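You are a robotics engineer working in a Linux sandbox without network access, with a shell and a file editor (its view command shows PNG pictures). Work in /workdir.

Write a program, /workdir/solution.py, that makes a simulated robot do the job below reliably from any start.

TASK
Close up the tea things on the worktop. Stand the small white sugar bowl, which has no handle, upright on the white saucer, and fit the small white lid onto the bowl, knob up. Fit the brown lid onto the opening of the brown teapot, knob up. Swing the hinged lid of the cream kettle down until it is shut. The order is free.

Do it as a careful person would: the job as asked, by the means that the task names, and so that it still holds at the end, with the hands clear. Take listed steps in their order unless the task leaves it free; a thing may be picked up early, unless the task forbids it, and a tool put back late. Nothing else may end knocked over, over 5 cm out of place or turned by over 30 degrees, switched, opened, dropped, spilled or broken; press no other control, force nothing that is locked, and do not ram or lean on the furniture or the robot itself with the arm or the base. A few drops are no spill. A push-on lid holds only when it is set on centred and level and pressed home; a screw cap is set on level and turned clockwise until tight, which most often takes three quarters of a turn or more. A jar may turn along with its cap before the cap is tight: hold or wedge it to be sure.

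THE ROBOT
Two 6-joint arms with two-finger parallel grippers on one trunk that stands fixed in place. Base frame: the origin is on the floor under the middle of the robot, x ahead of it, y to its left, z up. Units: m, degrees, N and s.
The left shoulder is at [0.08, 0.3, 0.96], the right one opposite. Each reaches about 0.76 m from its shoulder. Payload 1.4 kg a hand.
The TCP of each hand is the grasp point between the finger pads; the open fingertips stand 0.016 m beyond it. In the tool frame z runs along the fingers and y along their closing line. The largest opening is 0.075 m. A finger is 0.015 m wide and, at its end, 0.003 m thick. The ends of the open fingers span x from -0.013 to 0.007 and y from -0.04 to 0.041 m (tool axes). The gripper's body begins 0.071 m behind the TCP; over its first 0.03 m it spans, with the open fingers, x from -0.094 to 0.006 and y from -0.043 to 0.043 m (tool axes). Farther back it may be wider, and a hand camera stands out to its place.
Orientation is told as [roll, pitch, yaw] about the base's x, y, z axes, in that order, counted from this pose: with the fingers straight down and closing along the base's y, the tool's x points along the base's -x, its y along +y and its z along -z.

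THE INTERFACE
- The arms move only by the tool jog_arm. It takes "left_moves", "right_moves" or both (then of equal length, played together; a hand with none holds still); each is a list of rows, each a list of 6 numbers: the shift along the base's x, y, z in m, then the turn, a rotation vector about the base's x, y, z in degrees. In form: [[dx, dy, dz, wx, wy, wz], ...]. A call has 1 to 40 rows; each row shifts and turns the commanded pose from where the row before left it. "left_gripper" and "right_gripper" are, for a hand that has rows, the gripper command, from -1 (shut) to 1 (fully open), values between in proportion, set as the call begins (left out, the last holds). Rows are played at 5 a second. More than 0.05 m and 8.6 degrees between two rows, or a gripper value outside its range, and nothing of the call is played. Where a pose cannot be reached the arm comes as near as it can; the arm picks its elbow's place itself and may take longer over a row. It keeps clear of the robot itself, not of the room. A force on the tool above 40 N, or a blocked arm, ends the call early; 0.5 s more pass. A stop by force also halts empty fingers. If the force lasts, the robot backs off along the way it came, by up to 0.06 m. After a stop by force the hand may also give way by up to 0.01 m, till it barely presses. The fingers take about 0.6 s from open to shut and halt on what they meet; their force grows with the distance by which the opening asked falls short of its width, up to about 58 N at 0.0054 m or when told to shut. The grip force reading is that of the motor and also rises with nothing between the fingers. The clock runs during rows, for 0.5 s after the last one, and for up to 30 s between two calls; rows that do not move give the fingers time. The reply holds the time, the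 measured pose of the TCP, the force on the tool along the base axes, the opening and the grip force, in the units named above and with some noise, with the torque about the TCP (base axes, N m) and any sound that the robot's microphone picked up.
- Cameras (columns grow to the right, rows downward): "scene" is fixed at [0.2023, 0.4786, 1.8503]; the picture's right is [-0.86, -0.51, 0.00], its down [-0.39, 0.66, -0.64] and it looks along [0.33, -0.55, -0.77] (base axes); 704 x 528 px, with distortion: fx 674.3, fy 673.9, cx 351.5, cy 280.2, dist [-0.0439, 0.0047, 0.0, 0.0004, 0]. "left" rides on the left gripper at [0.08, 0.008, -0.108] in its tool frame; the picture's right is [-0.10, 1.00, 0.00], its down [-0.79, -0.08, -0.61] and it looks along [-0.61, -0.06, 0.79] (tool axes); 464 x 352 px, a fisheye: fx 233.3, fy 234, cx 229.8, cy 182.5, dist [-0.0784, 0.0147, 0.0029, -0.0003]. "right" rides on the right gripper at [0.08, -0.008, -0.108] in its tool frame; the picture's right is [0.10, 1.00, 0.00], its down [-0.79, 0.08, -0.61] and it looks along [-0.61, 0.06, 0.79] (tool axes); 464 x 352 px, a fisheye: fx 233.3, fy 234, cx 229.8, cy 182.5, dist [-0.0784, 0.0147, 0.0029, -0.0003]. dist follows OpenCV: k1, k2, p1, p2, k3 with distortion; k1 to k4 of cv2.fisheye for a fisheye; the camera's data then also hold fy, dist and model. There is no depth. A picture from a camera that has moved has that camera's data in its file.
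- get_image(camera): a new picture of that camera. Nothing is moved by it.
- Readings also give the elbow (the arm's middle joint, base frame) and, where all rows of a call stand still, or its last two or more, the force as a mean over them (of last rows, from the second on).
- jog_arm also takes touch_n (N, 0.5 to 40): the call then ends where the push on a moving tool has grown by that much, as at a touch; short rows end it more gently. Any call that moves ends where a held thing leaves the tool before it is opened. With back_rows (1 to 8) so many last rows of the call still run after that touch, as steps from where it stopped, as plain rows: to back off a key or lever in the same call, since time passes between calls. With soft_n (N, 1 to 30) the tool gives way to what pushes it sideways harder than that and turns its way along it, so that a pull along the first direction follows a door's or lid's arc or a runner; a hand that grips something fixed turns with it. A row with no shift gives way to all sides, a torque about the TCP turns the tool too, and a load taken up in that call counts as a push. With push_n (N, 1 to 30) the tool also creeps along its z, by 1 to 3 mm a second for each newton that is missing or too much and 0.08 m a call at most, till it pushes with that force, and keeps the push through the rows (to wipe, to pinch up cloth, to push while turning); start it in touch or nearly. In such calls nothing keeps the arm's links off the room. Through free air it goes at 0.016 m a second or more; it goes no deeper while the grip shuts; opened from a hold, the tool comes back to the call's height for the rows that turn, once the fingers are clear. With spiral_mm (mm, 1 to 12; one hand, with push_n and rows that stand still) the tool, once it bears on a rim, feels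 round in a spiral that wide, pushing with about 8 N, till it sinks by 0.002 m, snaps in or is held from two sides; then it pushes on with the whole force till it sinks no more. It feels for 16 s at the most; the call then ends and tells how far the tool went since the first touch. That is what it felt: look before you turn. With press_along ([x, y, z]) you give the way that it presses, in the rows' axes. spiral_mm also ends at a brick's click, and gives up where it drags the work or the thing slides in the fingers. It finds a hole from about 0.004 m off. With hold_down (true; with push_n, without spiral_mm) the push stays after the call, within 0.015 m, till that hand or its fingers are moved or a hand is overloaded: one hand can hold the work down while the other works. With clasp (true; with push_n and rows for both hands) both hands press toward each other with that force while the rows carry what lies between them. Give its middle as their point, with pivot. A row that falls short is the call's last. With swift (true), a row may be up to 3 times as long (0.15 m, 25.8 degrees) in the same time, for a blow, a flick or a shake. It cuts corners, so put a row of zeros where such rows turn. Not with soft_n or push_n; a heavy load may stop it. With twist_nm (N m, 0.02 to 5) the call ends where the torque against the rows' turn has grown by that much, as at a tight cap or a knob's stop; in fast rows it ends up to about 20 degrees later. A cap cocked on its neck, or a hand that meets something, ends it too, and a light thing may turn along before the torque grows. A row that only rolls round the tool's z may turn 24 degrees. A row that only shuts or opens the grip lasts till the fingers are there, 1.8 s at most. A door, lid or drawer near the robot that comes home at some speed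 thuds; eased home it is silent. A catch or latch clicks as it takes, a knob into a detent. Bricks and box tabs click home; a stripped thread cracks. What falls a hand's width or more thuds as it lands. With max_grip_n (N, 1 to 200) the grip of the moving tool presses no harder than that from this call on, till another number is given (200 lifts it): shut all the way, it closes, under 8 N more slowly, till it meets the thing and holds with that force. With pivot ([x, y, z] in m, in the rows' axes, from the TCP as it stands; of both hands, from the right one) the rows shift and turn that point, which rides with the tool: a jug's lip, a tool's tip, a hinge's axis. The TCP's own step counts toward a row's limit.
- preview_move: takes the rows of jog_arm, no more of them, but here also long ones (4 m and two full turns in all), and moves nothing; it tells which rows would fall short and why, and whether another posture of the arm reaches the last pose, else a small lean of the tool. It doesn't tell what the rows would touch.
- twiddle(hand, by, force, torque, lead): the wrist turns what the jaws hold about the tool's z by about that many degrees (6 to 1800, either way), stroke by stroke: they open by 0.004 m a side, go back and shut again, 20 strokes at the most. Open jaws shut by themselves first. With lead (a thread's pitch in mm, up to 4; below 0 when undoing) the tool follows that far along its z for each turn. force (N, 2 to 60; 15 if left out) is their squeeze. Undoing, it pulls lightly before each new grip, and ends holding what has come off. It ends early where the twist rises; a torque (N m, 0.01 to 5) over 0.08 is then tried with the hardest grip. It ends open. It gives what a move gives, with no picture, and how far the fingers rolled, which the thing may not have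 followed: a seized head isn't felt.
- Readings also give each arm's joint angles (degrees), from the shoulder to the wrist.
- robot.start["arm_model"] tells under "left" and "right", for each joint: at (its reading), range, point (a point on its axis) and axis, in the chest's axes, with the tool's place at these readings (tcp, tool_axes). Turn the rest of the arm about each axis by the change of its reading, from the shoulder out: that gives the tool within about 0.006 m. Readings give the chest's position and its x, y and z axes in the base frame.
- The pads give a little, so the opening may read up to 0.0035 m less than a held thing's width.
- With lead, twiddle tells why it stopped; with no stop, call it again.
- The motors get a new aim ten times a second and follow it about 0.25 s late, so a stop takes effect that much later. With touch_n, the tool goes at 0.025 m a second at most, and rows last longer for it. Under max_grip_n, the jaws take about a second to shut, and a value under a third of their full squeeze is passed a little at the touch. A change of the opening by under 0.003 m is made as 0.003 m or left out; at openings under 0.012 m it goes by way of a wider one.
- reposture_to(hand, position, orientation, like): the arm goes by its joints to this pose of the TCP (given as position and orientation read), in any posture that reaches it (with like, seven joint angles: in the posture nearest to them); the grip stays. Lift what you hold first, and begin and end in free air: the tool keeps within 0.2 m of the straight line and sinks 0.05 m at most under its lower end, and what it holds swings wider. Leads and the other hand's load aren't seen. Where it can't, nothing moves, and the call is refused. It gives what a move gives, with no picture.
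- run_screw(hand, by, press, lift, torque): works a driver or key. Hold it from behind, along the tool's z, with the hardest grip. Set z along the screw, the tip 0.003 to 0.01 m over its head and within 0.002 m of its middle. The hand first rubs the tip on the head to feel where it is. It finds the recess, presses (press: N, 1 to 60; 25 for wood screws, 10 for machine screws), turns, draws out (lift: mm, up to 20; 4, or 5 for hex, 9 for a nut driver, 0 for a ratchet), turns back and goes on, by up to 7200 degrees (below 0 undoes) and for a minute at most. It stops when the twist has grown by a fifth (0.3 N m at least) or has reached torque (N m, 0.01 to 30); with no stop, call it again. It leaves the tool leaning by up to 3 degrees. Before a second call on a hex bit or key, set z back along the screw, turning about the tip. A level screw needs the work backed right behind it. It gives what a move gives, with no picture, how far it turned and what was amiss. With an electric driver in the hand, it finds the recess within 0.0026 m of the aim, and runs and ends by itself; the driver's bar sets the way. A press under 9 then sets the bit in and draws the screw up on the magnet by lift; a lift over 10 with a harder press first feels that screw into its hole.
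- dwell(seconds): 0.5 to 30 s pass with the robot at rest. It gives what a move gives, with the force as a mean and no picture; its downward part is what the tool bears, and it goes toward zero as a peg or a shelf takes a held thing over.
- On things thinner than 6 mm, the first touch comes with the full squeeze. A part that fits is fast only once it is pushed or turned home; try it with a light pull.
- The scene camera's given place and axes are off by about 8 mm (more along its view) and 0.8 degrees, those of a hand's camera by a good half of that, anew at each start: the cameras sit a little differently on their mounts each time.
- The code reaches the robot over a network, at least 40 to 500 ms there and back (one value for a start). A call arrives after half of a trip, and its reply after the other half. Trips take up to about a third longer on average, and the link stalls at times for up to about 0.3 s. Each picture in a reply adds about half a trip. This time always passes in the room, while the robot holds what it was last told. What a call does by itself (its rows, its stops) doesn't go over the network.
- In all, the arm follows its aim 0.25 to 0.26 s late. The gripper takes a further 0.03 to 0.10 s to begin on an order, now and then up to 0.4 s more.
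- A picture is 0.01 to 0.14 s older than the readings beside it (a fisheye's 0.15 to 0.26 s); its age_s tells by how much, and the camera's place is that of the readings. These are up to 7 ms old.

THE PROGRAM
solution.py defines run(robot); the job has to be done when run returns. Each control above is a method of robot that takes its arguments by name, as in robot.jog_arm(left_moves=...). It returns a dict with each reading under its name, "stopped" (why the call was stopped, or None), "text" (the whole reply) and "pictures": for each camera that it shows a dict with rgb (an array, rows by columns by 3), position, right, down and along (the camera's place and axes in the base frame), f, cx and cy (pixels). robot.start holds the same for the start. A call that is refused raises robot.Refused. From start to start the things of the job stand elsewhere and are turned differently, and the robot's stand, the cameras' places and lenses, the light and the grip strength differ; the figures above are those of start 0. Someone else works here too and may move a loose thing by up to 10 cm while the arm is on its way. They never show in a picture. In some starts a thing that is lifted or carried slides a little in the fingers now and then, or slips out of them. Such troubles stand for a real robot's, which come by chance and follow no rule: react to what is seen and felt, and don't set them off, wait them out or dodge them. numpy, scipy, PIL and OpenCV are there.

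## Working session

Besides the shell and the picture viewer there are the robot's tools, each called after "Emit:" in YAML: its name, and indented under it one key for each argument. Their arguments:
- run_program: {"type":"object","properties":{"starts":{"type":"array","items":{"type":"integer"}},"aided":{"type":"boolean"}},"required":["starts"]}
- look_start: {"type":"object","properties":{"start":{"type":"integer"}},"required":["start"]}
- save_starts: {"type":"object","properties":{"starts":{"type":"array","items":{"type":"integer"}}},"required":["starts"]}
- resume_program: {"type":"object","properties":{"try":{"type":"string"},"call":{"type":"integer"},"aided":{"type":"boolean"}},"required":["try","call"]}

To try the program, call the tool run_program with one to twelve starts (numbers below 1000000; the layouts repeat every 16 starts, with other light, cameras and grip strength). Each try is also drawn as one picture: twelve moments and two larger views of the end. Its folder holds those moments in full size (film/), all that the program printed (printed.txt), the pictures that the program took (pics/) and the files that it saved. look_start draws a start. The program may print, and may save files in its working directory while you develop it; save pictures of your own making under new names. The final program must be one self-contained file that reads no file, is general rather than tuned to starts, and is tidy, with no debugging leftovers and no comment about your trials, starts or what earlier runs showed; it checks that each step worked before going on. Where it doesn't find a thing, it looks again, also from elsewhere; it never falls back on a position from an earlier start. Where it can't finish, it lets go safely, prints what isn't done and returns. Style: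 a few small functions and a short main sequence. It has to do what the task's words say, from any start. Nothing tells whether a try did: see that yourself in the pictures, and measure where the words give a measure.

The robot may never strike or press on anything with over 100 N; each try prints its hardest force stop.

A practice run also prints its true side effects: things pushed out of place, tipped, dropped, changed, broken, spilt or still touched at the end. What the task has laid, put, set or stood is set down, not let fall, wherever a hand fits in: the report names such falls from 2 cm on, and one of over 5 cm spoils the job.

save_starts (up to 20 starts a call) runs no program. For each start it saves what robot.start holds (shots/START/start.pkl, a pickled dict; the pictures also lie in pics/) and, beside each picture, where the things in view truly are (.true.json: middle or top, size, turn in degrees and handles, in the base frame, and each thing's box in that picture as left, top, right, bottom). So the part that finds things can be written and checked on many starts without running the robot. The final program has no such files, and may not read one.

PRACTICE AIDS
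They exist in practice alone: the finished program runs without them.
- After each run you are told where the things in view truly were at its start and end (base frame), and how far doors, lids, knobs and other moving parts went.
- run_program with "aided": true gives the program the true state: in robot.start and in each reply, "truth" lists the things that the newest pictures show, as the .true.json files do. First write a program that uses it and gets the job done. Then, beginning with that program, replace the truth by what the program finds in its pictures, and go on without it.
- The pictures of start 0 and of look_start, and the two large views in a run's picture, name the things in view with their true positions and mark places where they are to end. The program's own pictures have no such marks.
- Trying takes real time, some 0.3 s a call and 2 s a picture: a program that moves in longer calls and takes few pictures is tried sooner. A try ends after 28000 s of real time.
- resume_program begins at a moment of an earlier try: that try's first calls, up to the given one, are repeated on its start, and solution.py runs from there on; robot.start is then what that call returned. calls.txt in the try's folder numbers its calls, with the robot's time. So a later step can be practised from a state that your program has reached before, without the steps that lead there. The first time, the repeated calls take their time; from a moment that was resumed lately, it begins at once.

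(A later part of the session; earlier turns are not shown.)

```bash
cd /workdir; python ends.py 036; for s in 1034 1035 1039; do echo $s; ls runs/036_start$s/pics | grep png | sed 's/.png//; s/_left/l/; s/_right/r/; s/_scene/S/' | tr '\n' ' '; echo; done; for r in runs/035_*; do echo $r; ls $r/pics | grep png | sed 's/.png//; s/^[0-9]*//; s/_left/l/; s/_right/r/; s/_scene/ S/' | tr -d '\n'; echo; done;  for r in runs/036_*; do echo $r; ls $r/pics | grep png | sed 's/.png//; s/^[0-9]*//; s/_left/l/; s/_right/r/; s/_scene/ S/' | tr -d '\n'; echo; done
```

```text
1034
000l 000r 000S 004S 008l 013r 019l 024r 032l 035l 046l 050l 053l 057l 072S 075l 080r 085r 089r 093r 096r 099r 103r 106r 110r 113r 116r 119r 122r 126r 129r 133r 137r 141S 144l 149r 153r 158r 161r 164r 168r 171r 174r 177r 181r 184r 186r 189r 192r 196r 200r 203r 208S 211l 215r 220l 224l 227l 230l 232l 233S 236l 239l 242l 245l 249l 252l 255l 258l 261l 263l 267l 270l 273l 276l 280l 284l 288S 291l 295r 299l 304l 307l 310l 313l 316l 319l 323l 326l 328l 331l 334l 337l 340l 343l 347l 350l 354l 357l 361S 364l 368r 
1035
000l 000r 000S 006S 010l 015r 021l 026r 033l 037l 048l 052l 056l 075S 078l 083r 088r 092r 096r 099r 102r 106r 109r 112r 116r 118r 121r 124r 128r 131r 134r 139r 142r 147S 150l 155r 159l 164l 167l 170l 173l 177l 180l 183l 186l 192S 195l 199r 204l 208l 211l 214l 218l 221l 224l 227l 230l 233l 237l 239l 242l 245l 248l 252l 256l 260S 263l 267r 272l 276l 279l 282l 285l 288l 291l 295l 298l 300l 303l 306l 309l 312l 316l 319l 322l 325l 328l 331l 335l 339l 343S 346l 350r 
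1039
000l 000r 000S 004S 008l 013r 019l 024r 031l 035l 046l 050l 053l 057l 068S 071l 076r 081l 086r 093l 097l 100l 114S 117l 122r 126r 131r 134r 137r 140r 144r 147r 150r 154r 156r 159r 162r 165r 169r 173r 176r 181S 184l 188r 193l 197l 200l 203l 207l 210l 213l 216l 219l 223l 226l 228l 231l 234l 238l 242l 245l 250S 253l 257r 261l 266l 269l 272l 275l 278l 281l 285l 288l 290l 293l 296l 299l 302l 305l 309l 313l 316l 320S 323l 327r 
runs/035_start1024
lr S Slrlrlllll Slrrrrrrrrrrrrrrrrrr Slrllllllllllllllllllll Slrllll Sllllllllllllll Slr
runs/035_start1025
lr S Slrlrllllll Slrrrrrrrrrrrrrrrrr Slrllllllllllllllllll Slrrrrrrrr Srrrrrrrrrrrrrrrr Slr
runs/035_start1026
lr S Slrlrllllll Slrrrrrrrrrrrrrrrrrr Slrlllllllllllllllll Slrrrrrrrrrrrrrrrrrrr Slr
runs/035_start1027
lr S Slrlrllllll Slrrrrrrrrrrrrrrrrr Slrllllllllllllllllll Slrlllllllllllllllll Slr
runs/035_start1028
lr S Slrlrllllll Slrrrrrrrrrrrrrrrrrrrr Slrlllll Slllllllllllllllllll Slrllllllllllllllllll Slr
runs/035_start1029
lr S Slrlrlllll Slrrrrrrrrrrrrrrrrrrrr Slrrrrrrrrrrrrrrrrrrrrrrr Slrrrrrrrrrrrrrrrrrrrr Slr
runs/035_start1030
lr S Slrlrllllll Slrrrrrrrrrrrrrrrrrrr Slrllllllllllllllll Slrlllllllllllllllll Slr
runs/035_start1031
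lr S Slrlrllllll Slrrrrrrrrrrrrrrrrrr Slrlllllllllllllllll Slrlllllllllllllll Slr
runs/036_start1032
lr S Slrlrllllll Slrrrrrrrrrrrrrrrrrrr Slrlllllllllllllllll Slrllllllllllllllllllll Slr
runs/036_start1033
lr S Slrlrllllll Slrrrrrrrrrrrrrrrrrrr Slrlllll Sllllllllllllllll Slrrrrrrrrrrrrrrrr Slr
runs/036_start1034
lr S Slrlrllllll Slrrrrrrrrrrrrrrrrr Slrrrrrrrrrrrrrrrrr Slrlllll Sllllllllllllllll Slrlllllllllllllllllll Slr
runs/036_start1035
lr S Slrlrlllll Slrrrrrrrrrrrrrrrrrr Slrlllllllll Slrlllllllllllllllll Slrllllllllllllllllllllll Slr
runs/036_start1036
lr S Slrlrllllll Slrrrrrrrrrrrrrrrrr Slrllllllllllllllllll Slrlllllllllllllllllll Slr
runs/036_start1037
lr S Slrlrllllll Slrrrrrrrrrrrrrrrrr Slrrrrrrrrrrrrrrrrrrrrr Slrllllllllllllllllllll Slr
runs/036_start1038
lr S Slrlrllllll Slrrrrrrrrrrrrrrrrrr Slrrrrrrrrrrrrrrrrrrrr Slrrrrrrrrrrrrrrrr Slr
runs/036_start1039
lr S Slrlrllllll Slrlrlll Slrrrrrrrrrrrrrrrrr Slrlllllllllllllllll Slrllllllllllllllllll Slr
```

View /workdir/v/a.png

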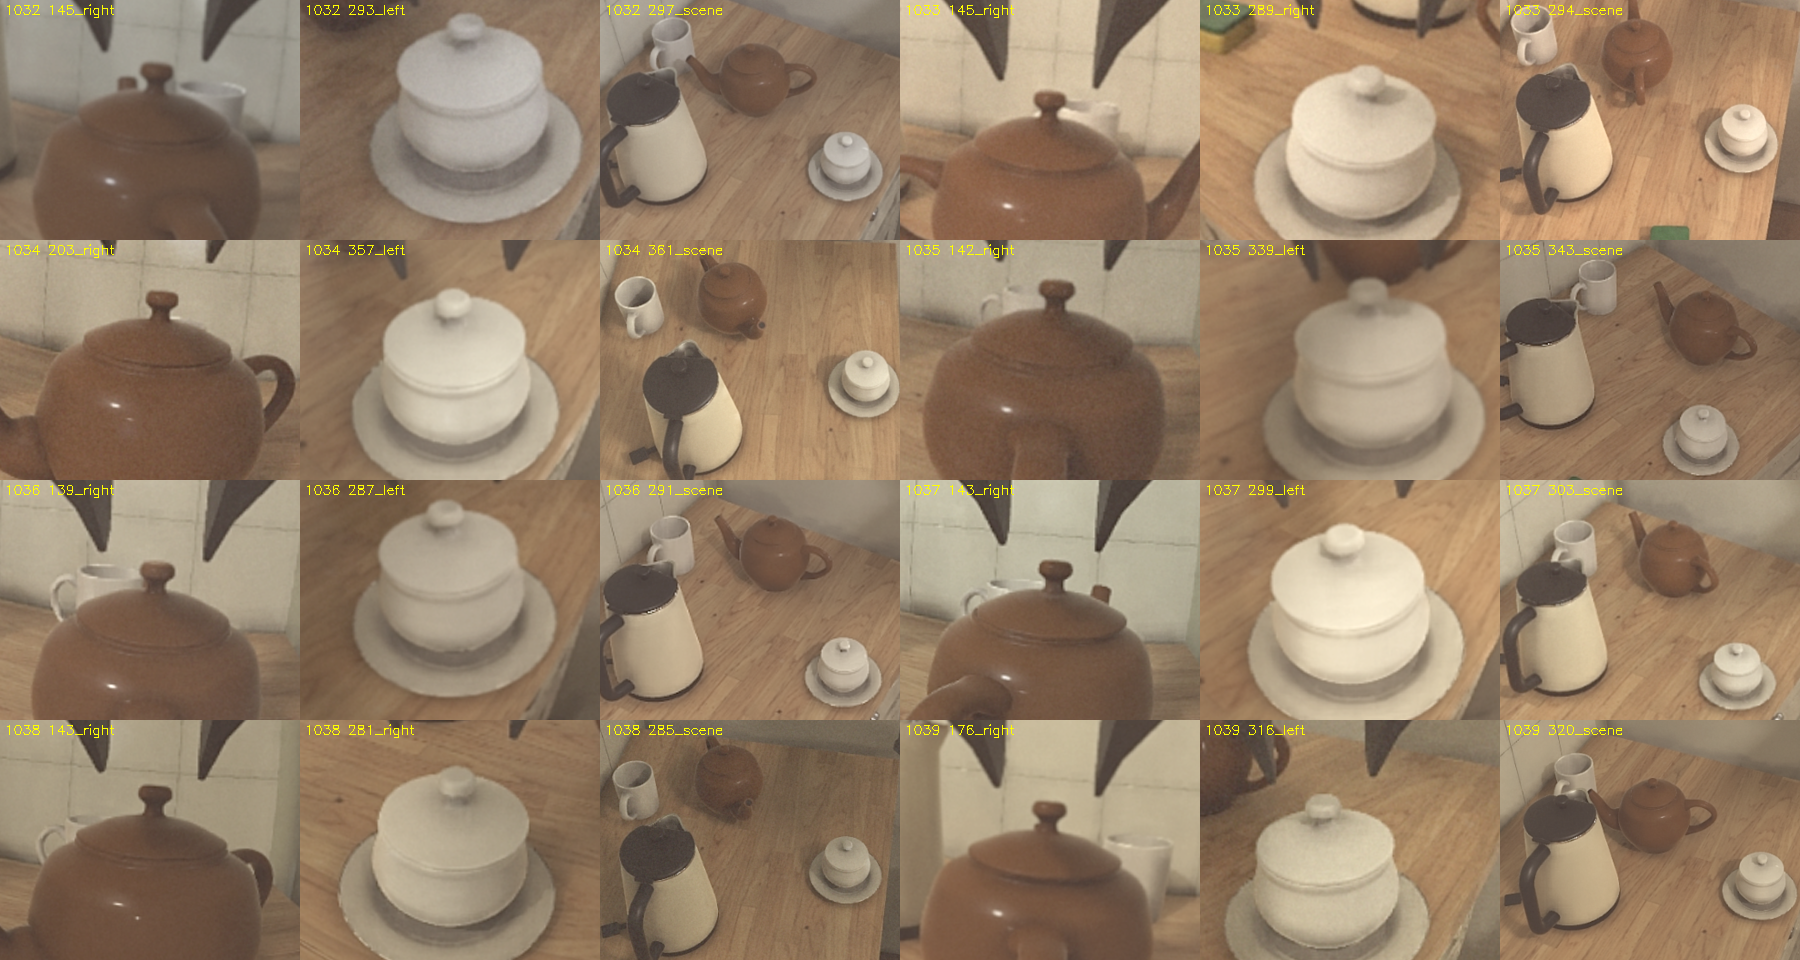

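```bash
cd /workdir && python - <<'EOF'
import cv2,numpy as np,glob
def im(s,n):
    f=glob.glob(f'runs/036_start{s}/pics/{n:03d}_*.png')[0]; a=cv2.imread(f)
    a=cv2.resize(a[60:330,140:500] if 'scene' in f else a[::-1,::-1],(464,352)); cv2.putText(a,f'{s} {n}',(5,20),0,.6,(0,255,255),2); return a
rows=[[(1034,126),(1034,129),(1034,133),(1034,137)],[(1034,158),(1034,164),(1034,196),(1034,200)],[(1035,180),(1035,183),(1035,186),(1035,192)],[(1039,53),(1039,57),(1039,68),(1039,100)]]
cv2.imwrite('v/b.png',np.vstack([np.hstack([im(*x) for x in r]) for r in rows]))
EOF
sed -n 40,56p runs/036_start1039/calls.txt; md5sum solution.py final_v2.py.txt runs/036_start1039/solution.py
```

```text
40 93.9 s get_image
41 98.1 s jog_arm
42 98.9 s jog_arm
43 99.0 s get_image
44 104.8 s jog_arm
45 106.4 s jog_arm
46 108.0 s jog_arm
47 114.2 s jog_arm
48 115.7 s jog_arm
49 124.3 s jog_arm
50 125.9 s jog_arm
51 126.0 s get_image
52 130.7 s jog_arm
53 131.5 s jog_arm
54 131.6 s get_image
55 136.5 s jog_arm
56 138.5 s jog_arm
0386e61bd601407c8e776f3be4216f0f  solution.py
0386e61bd601407c8e776f3be4216f0f  final_v2.py.txt
0386e61bd601407c8e776f3be4216f0f  runs/036_start1039/solution.py
```

View /workdir/v/b.png

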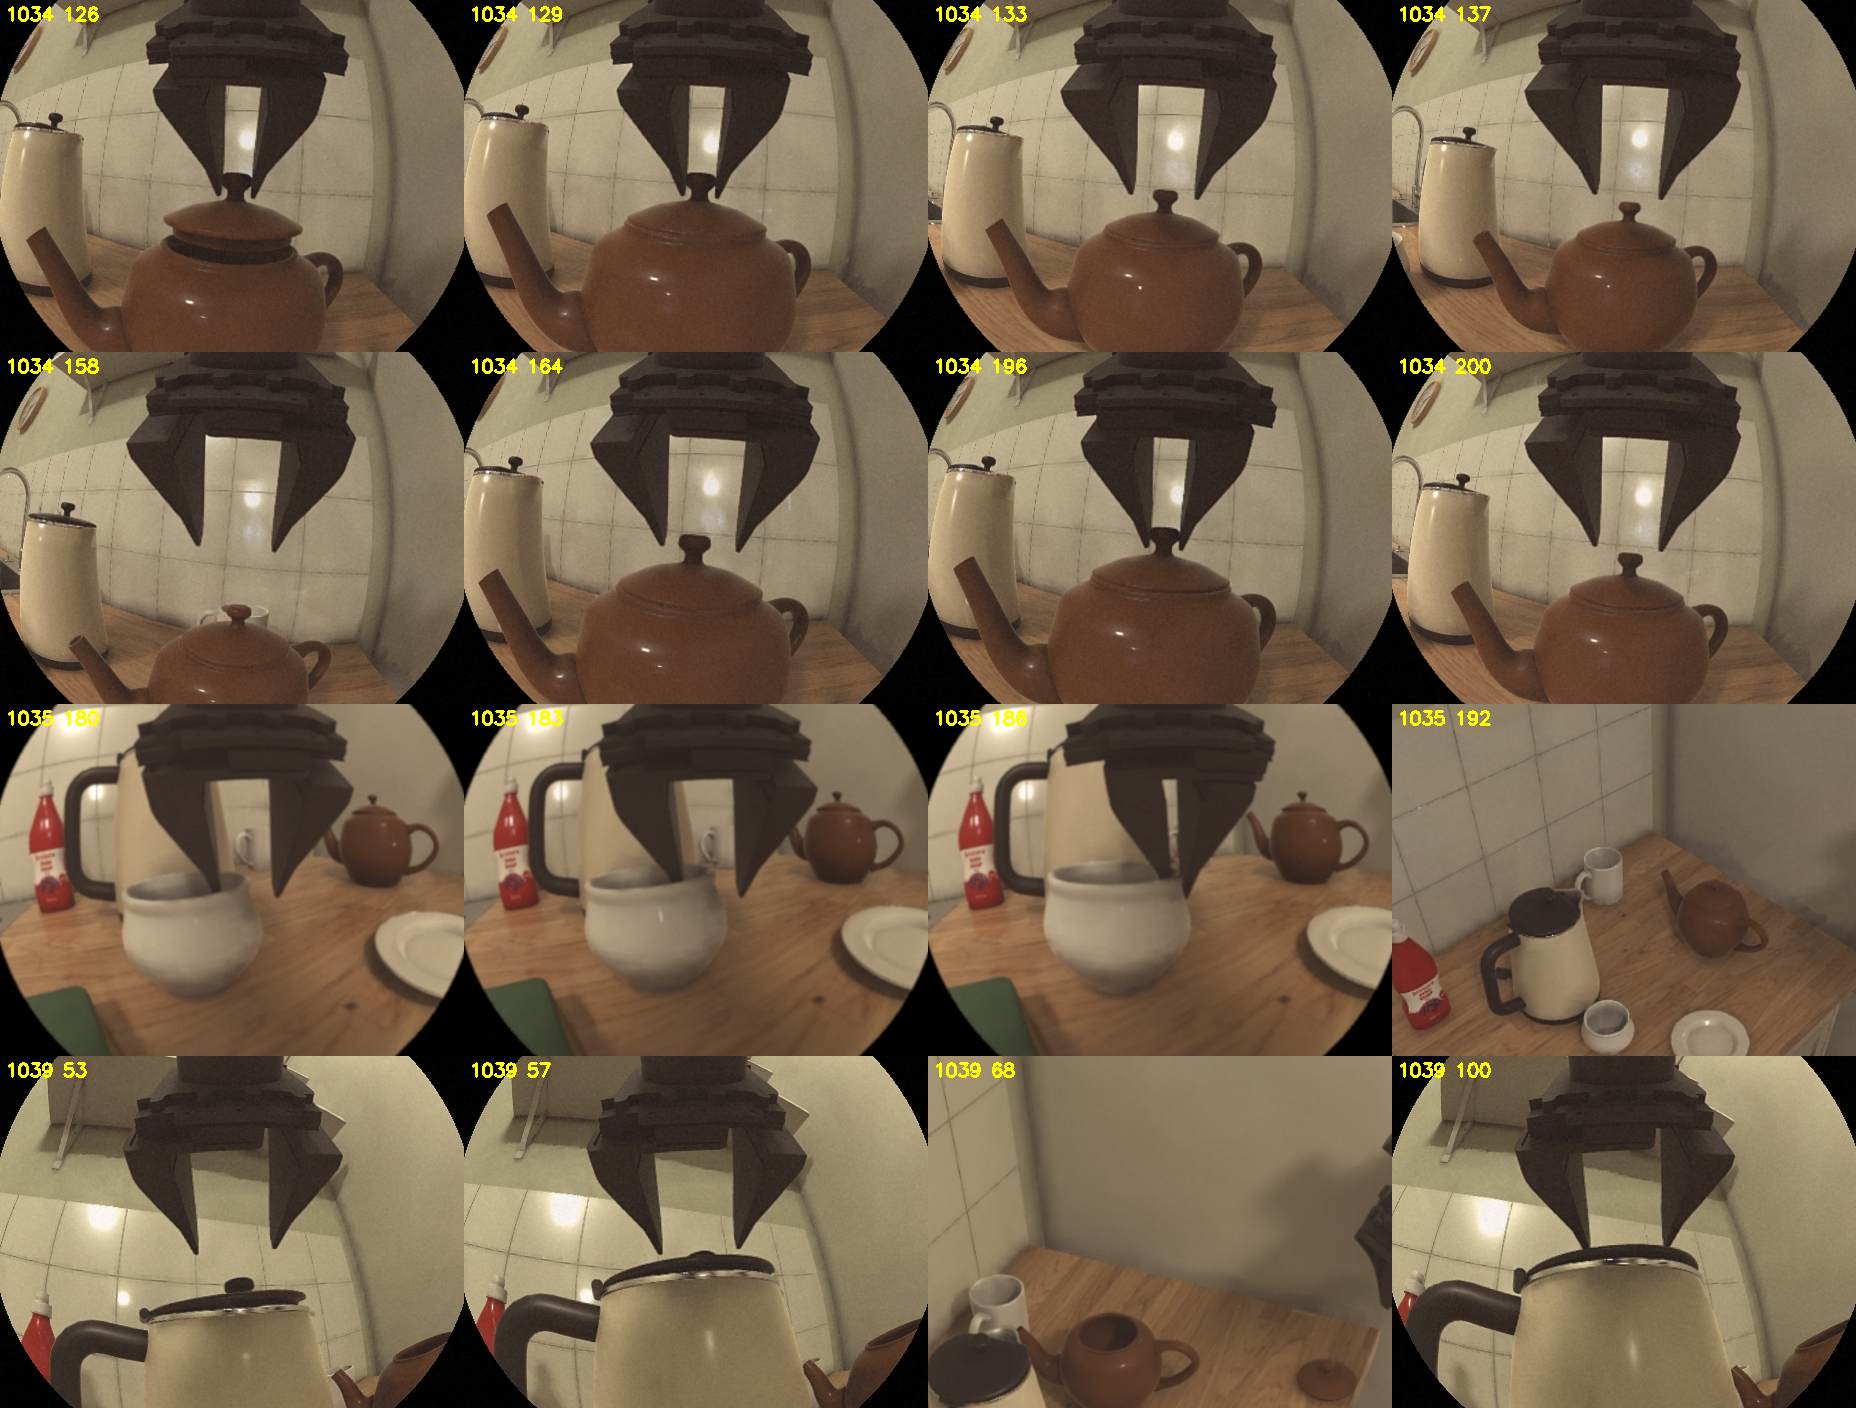

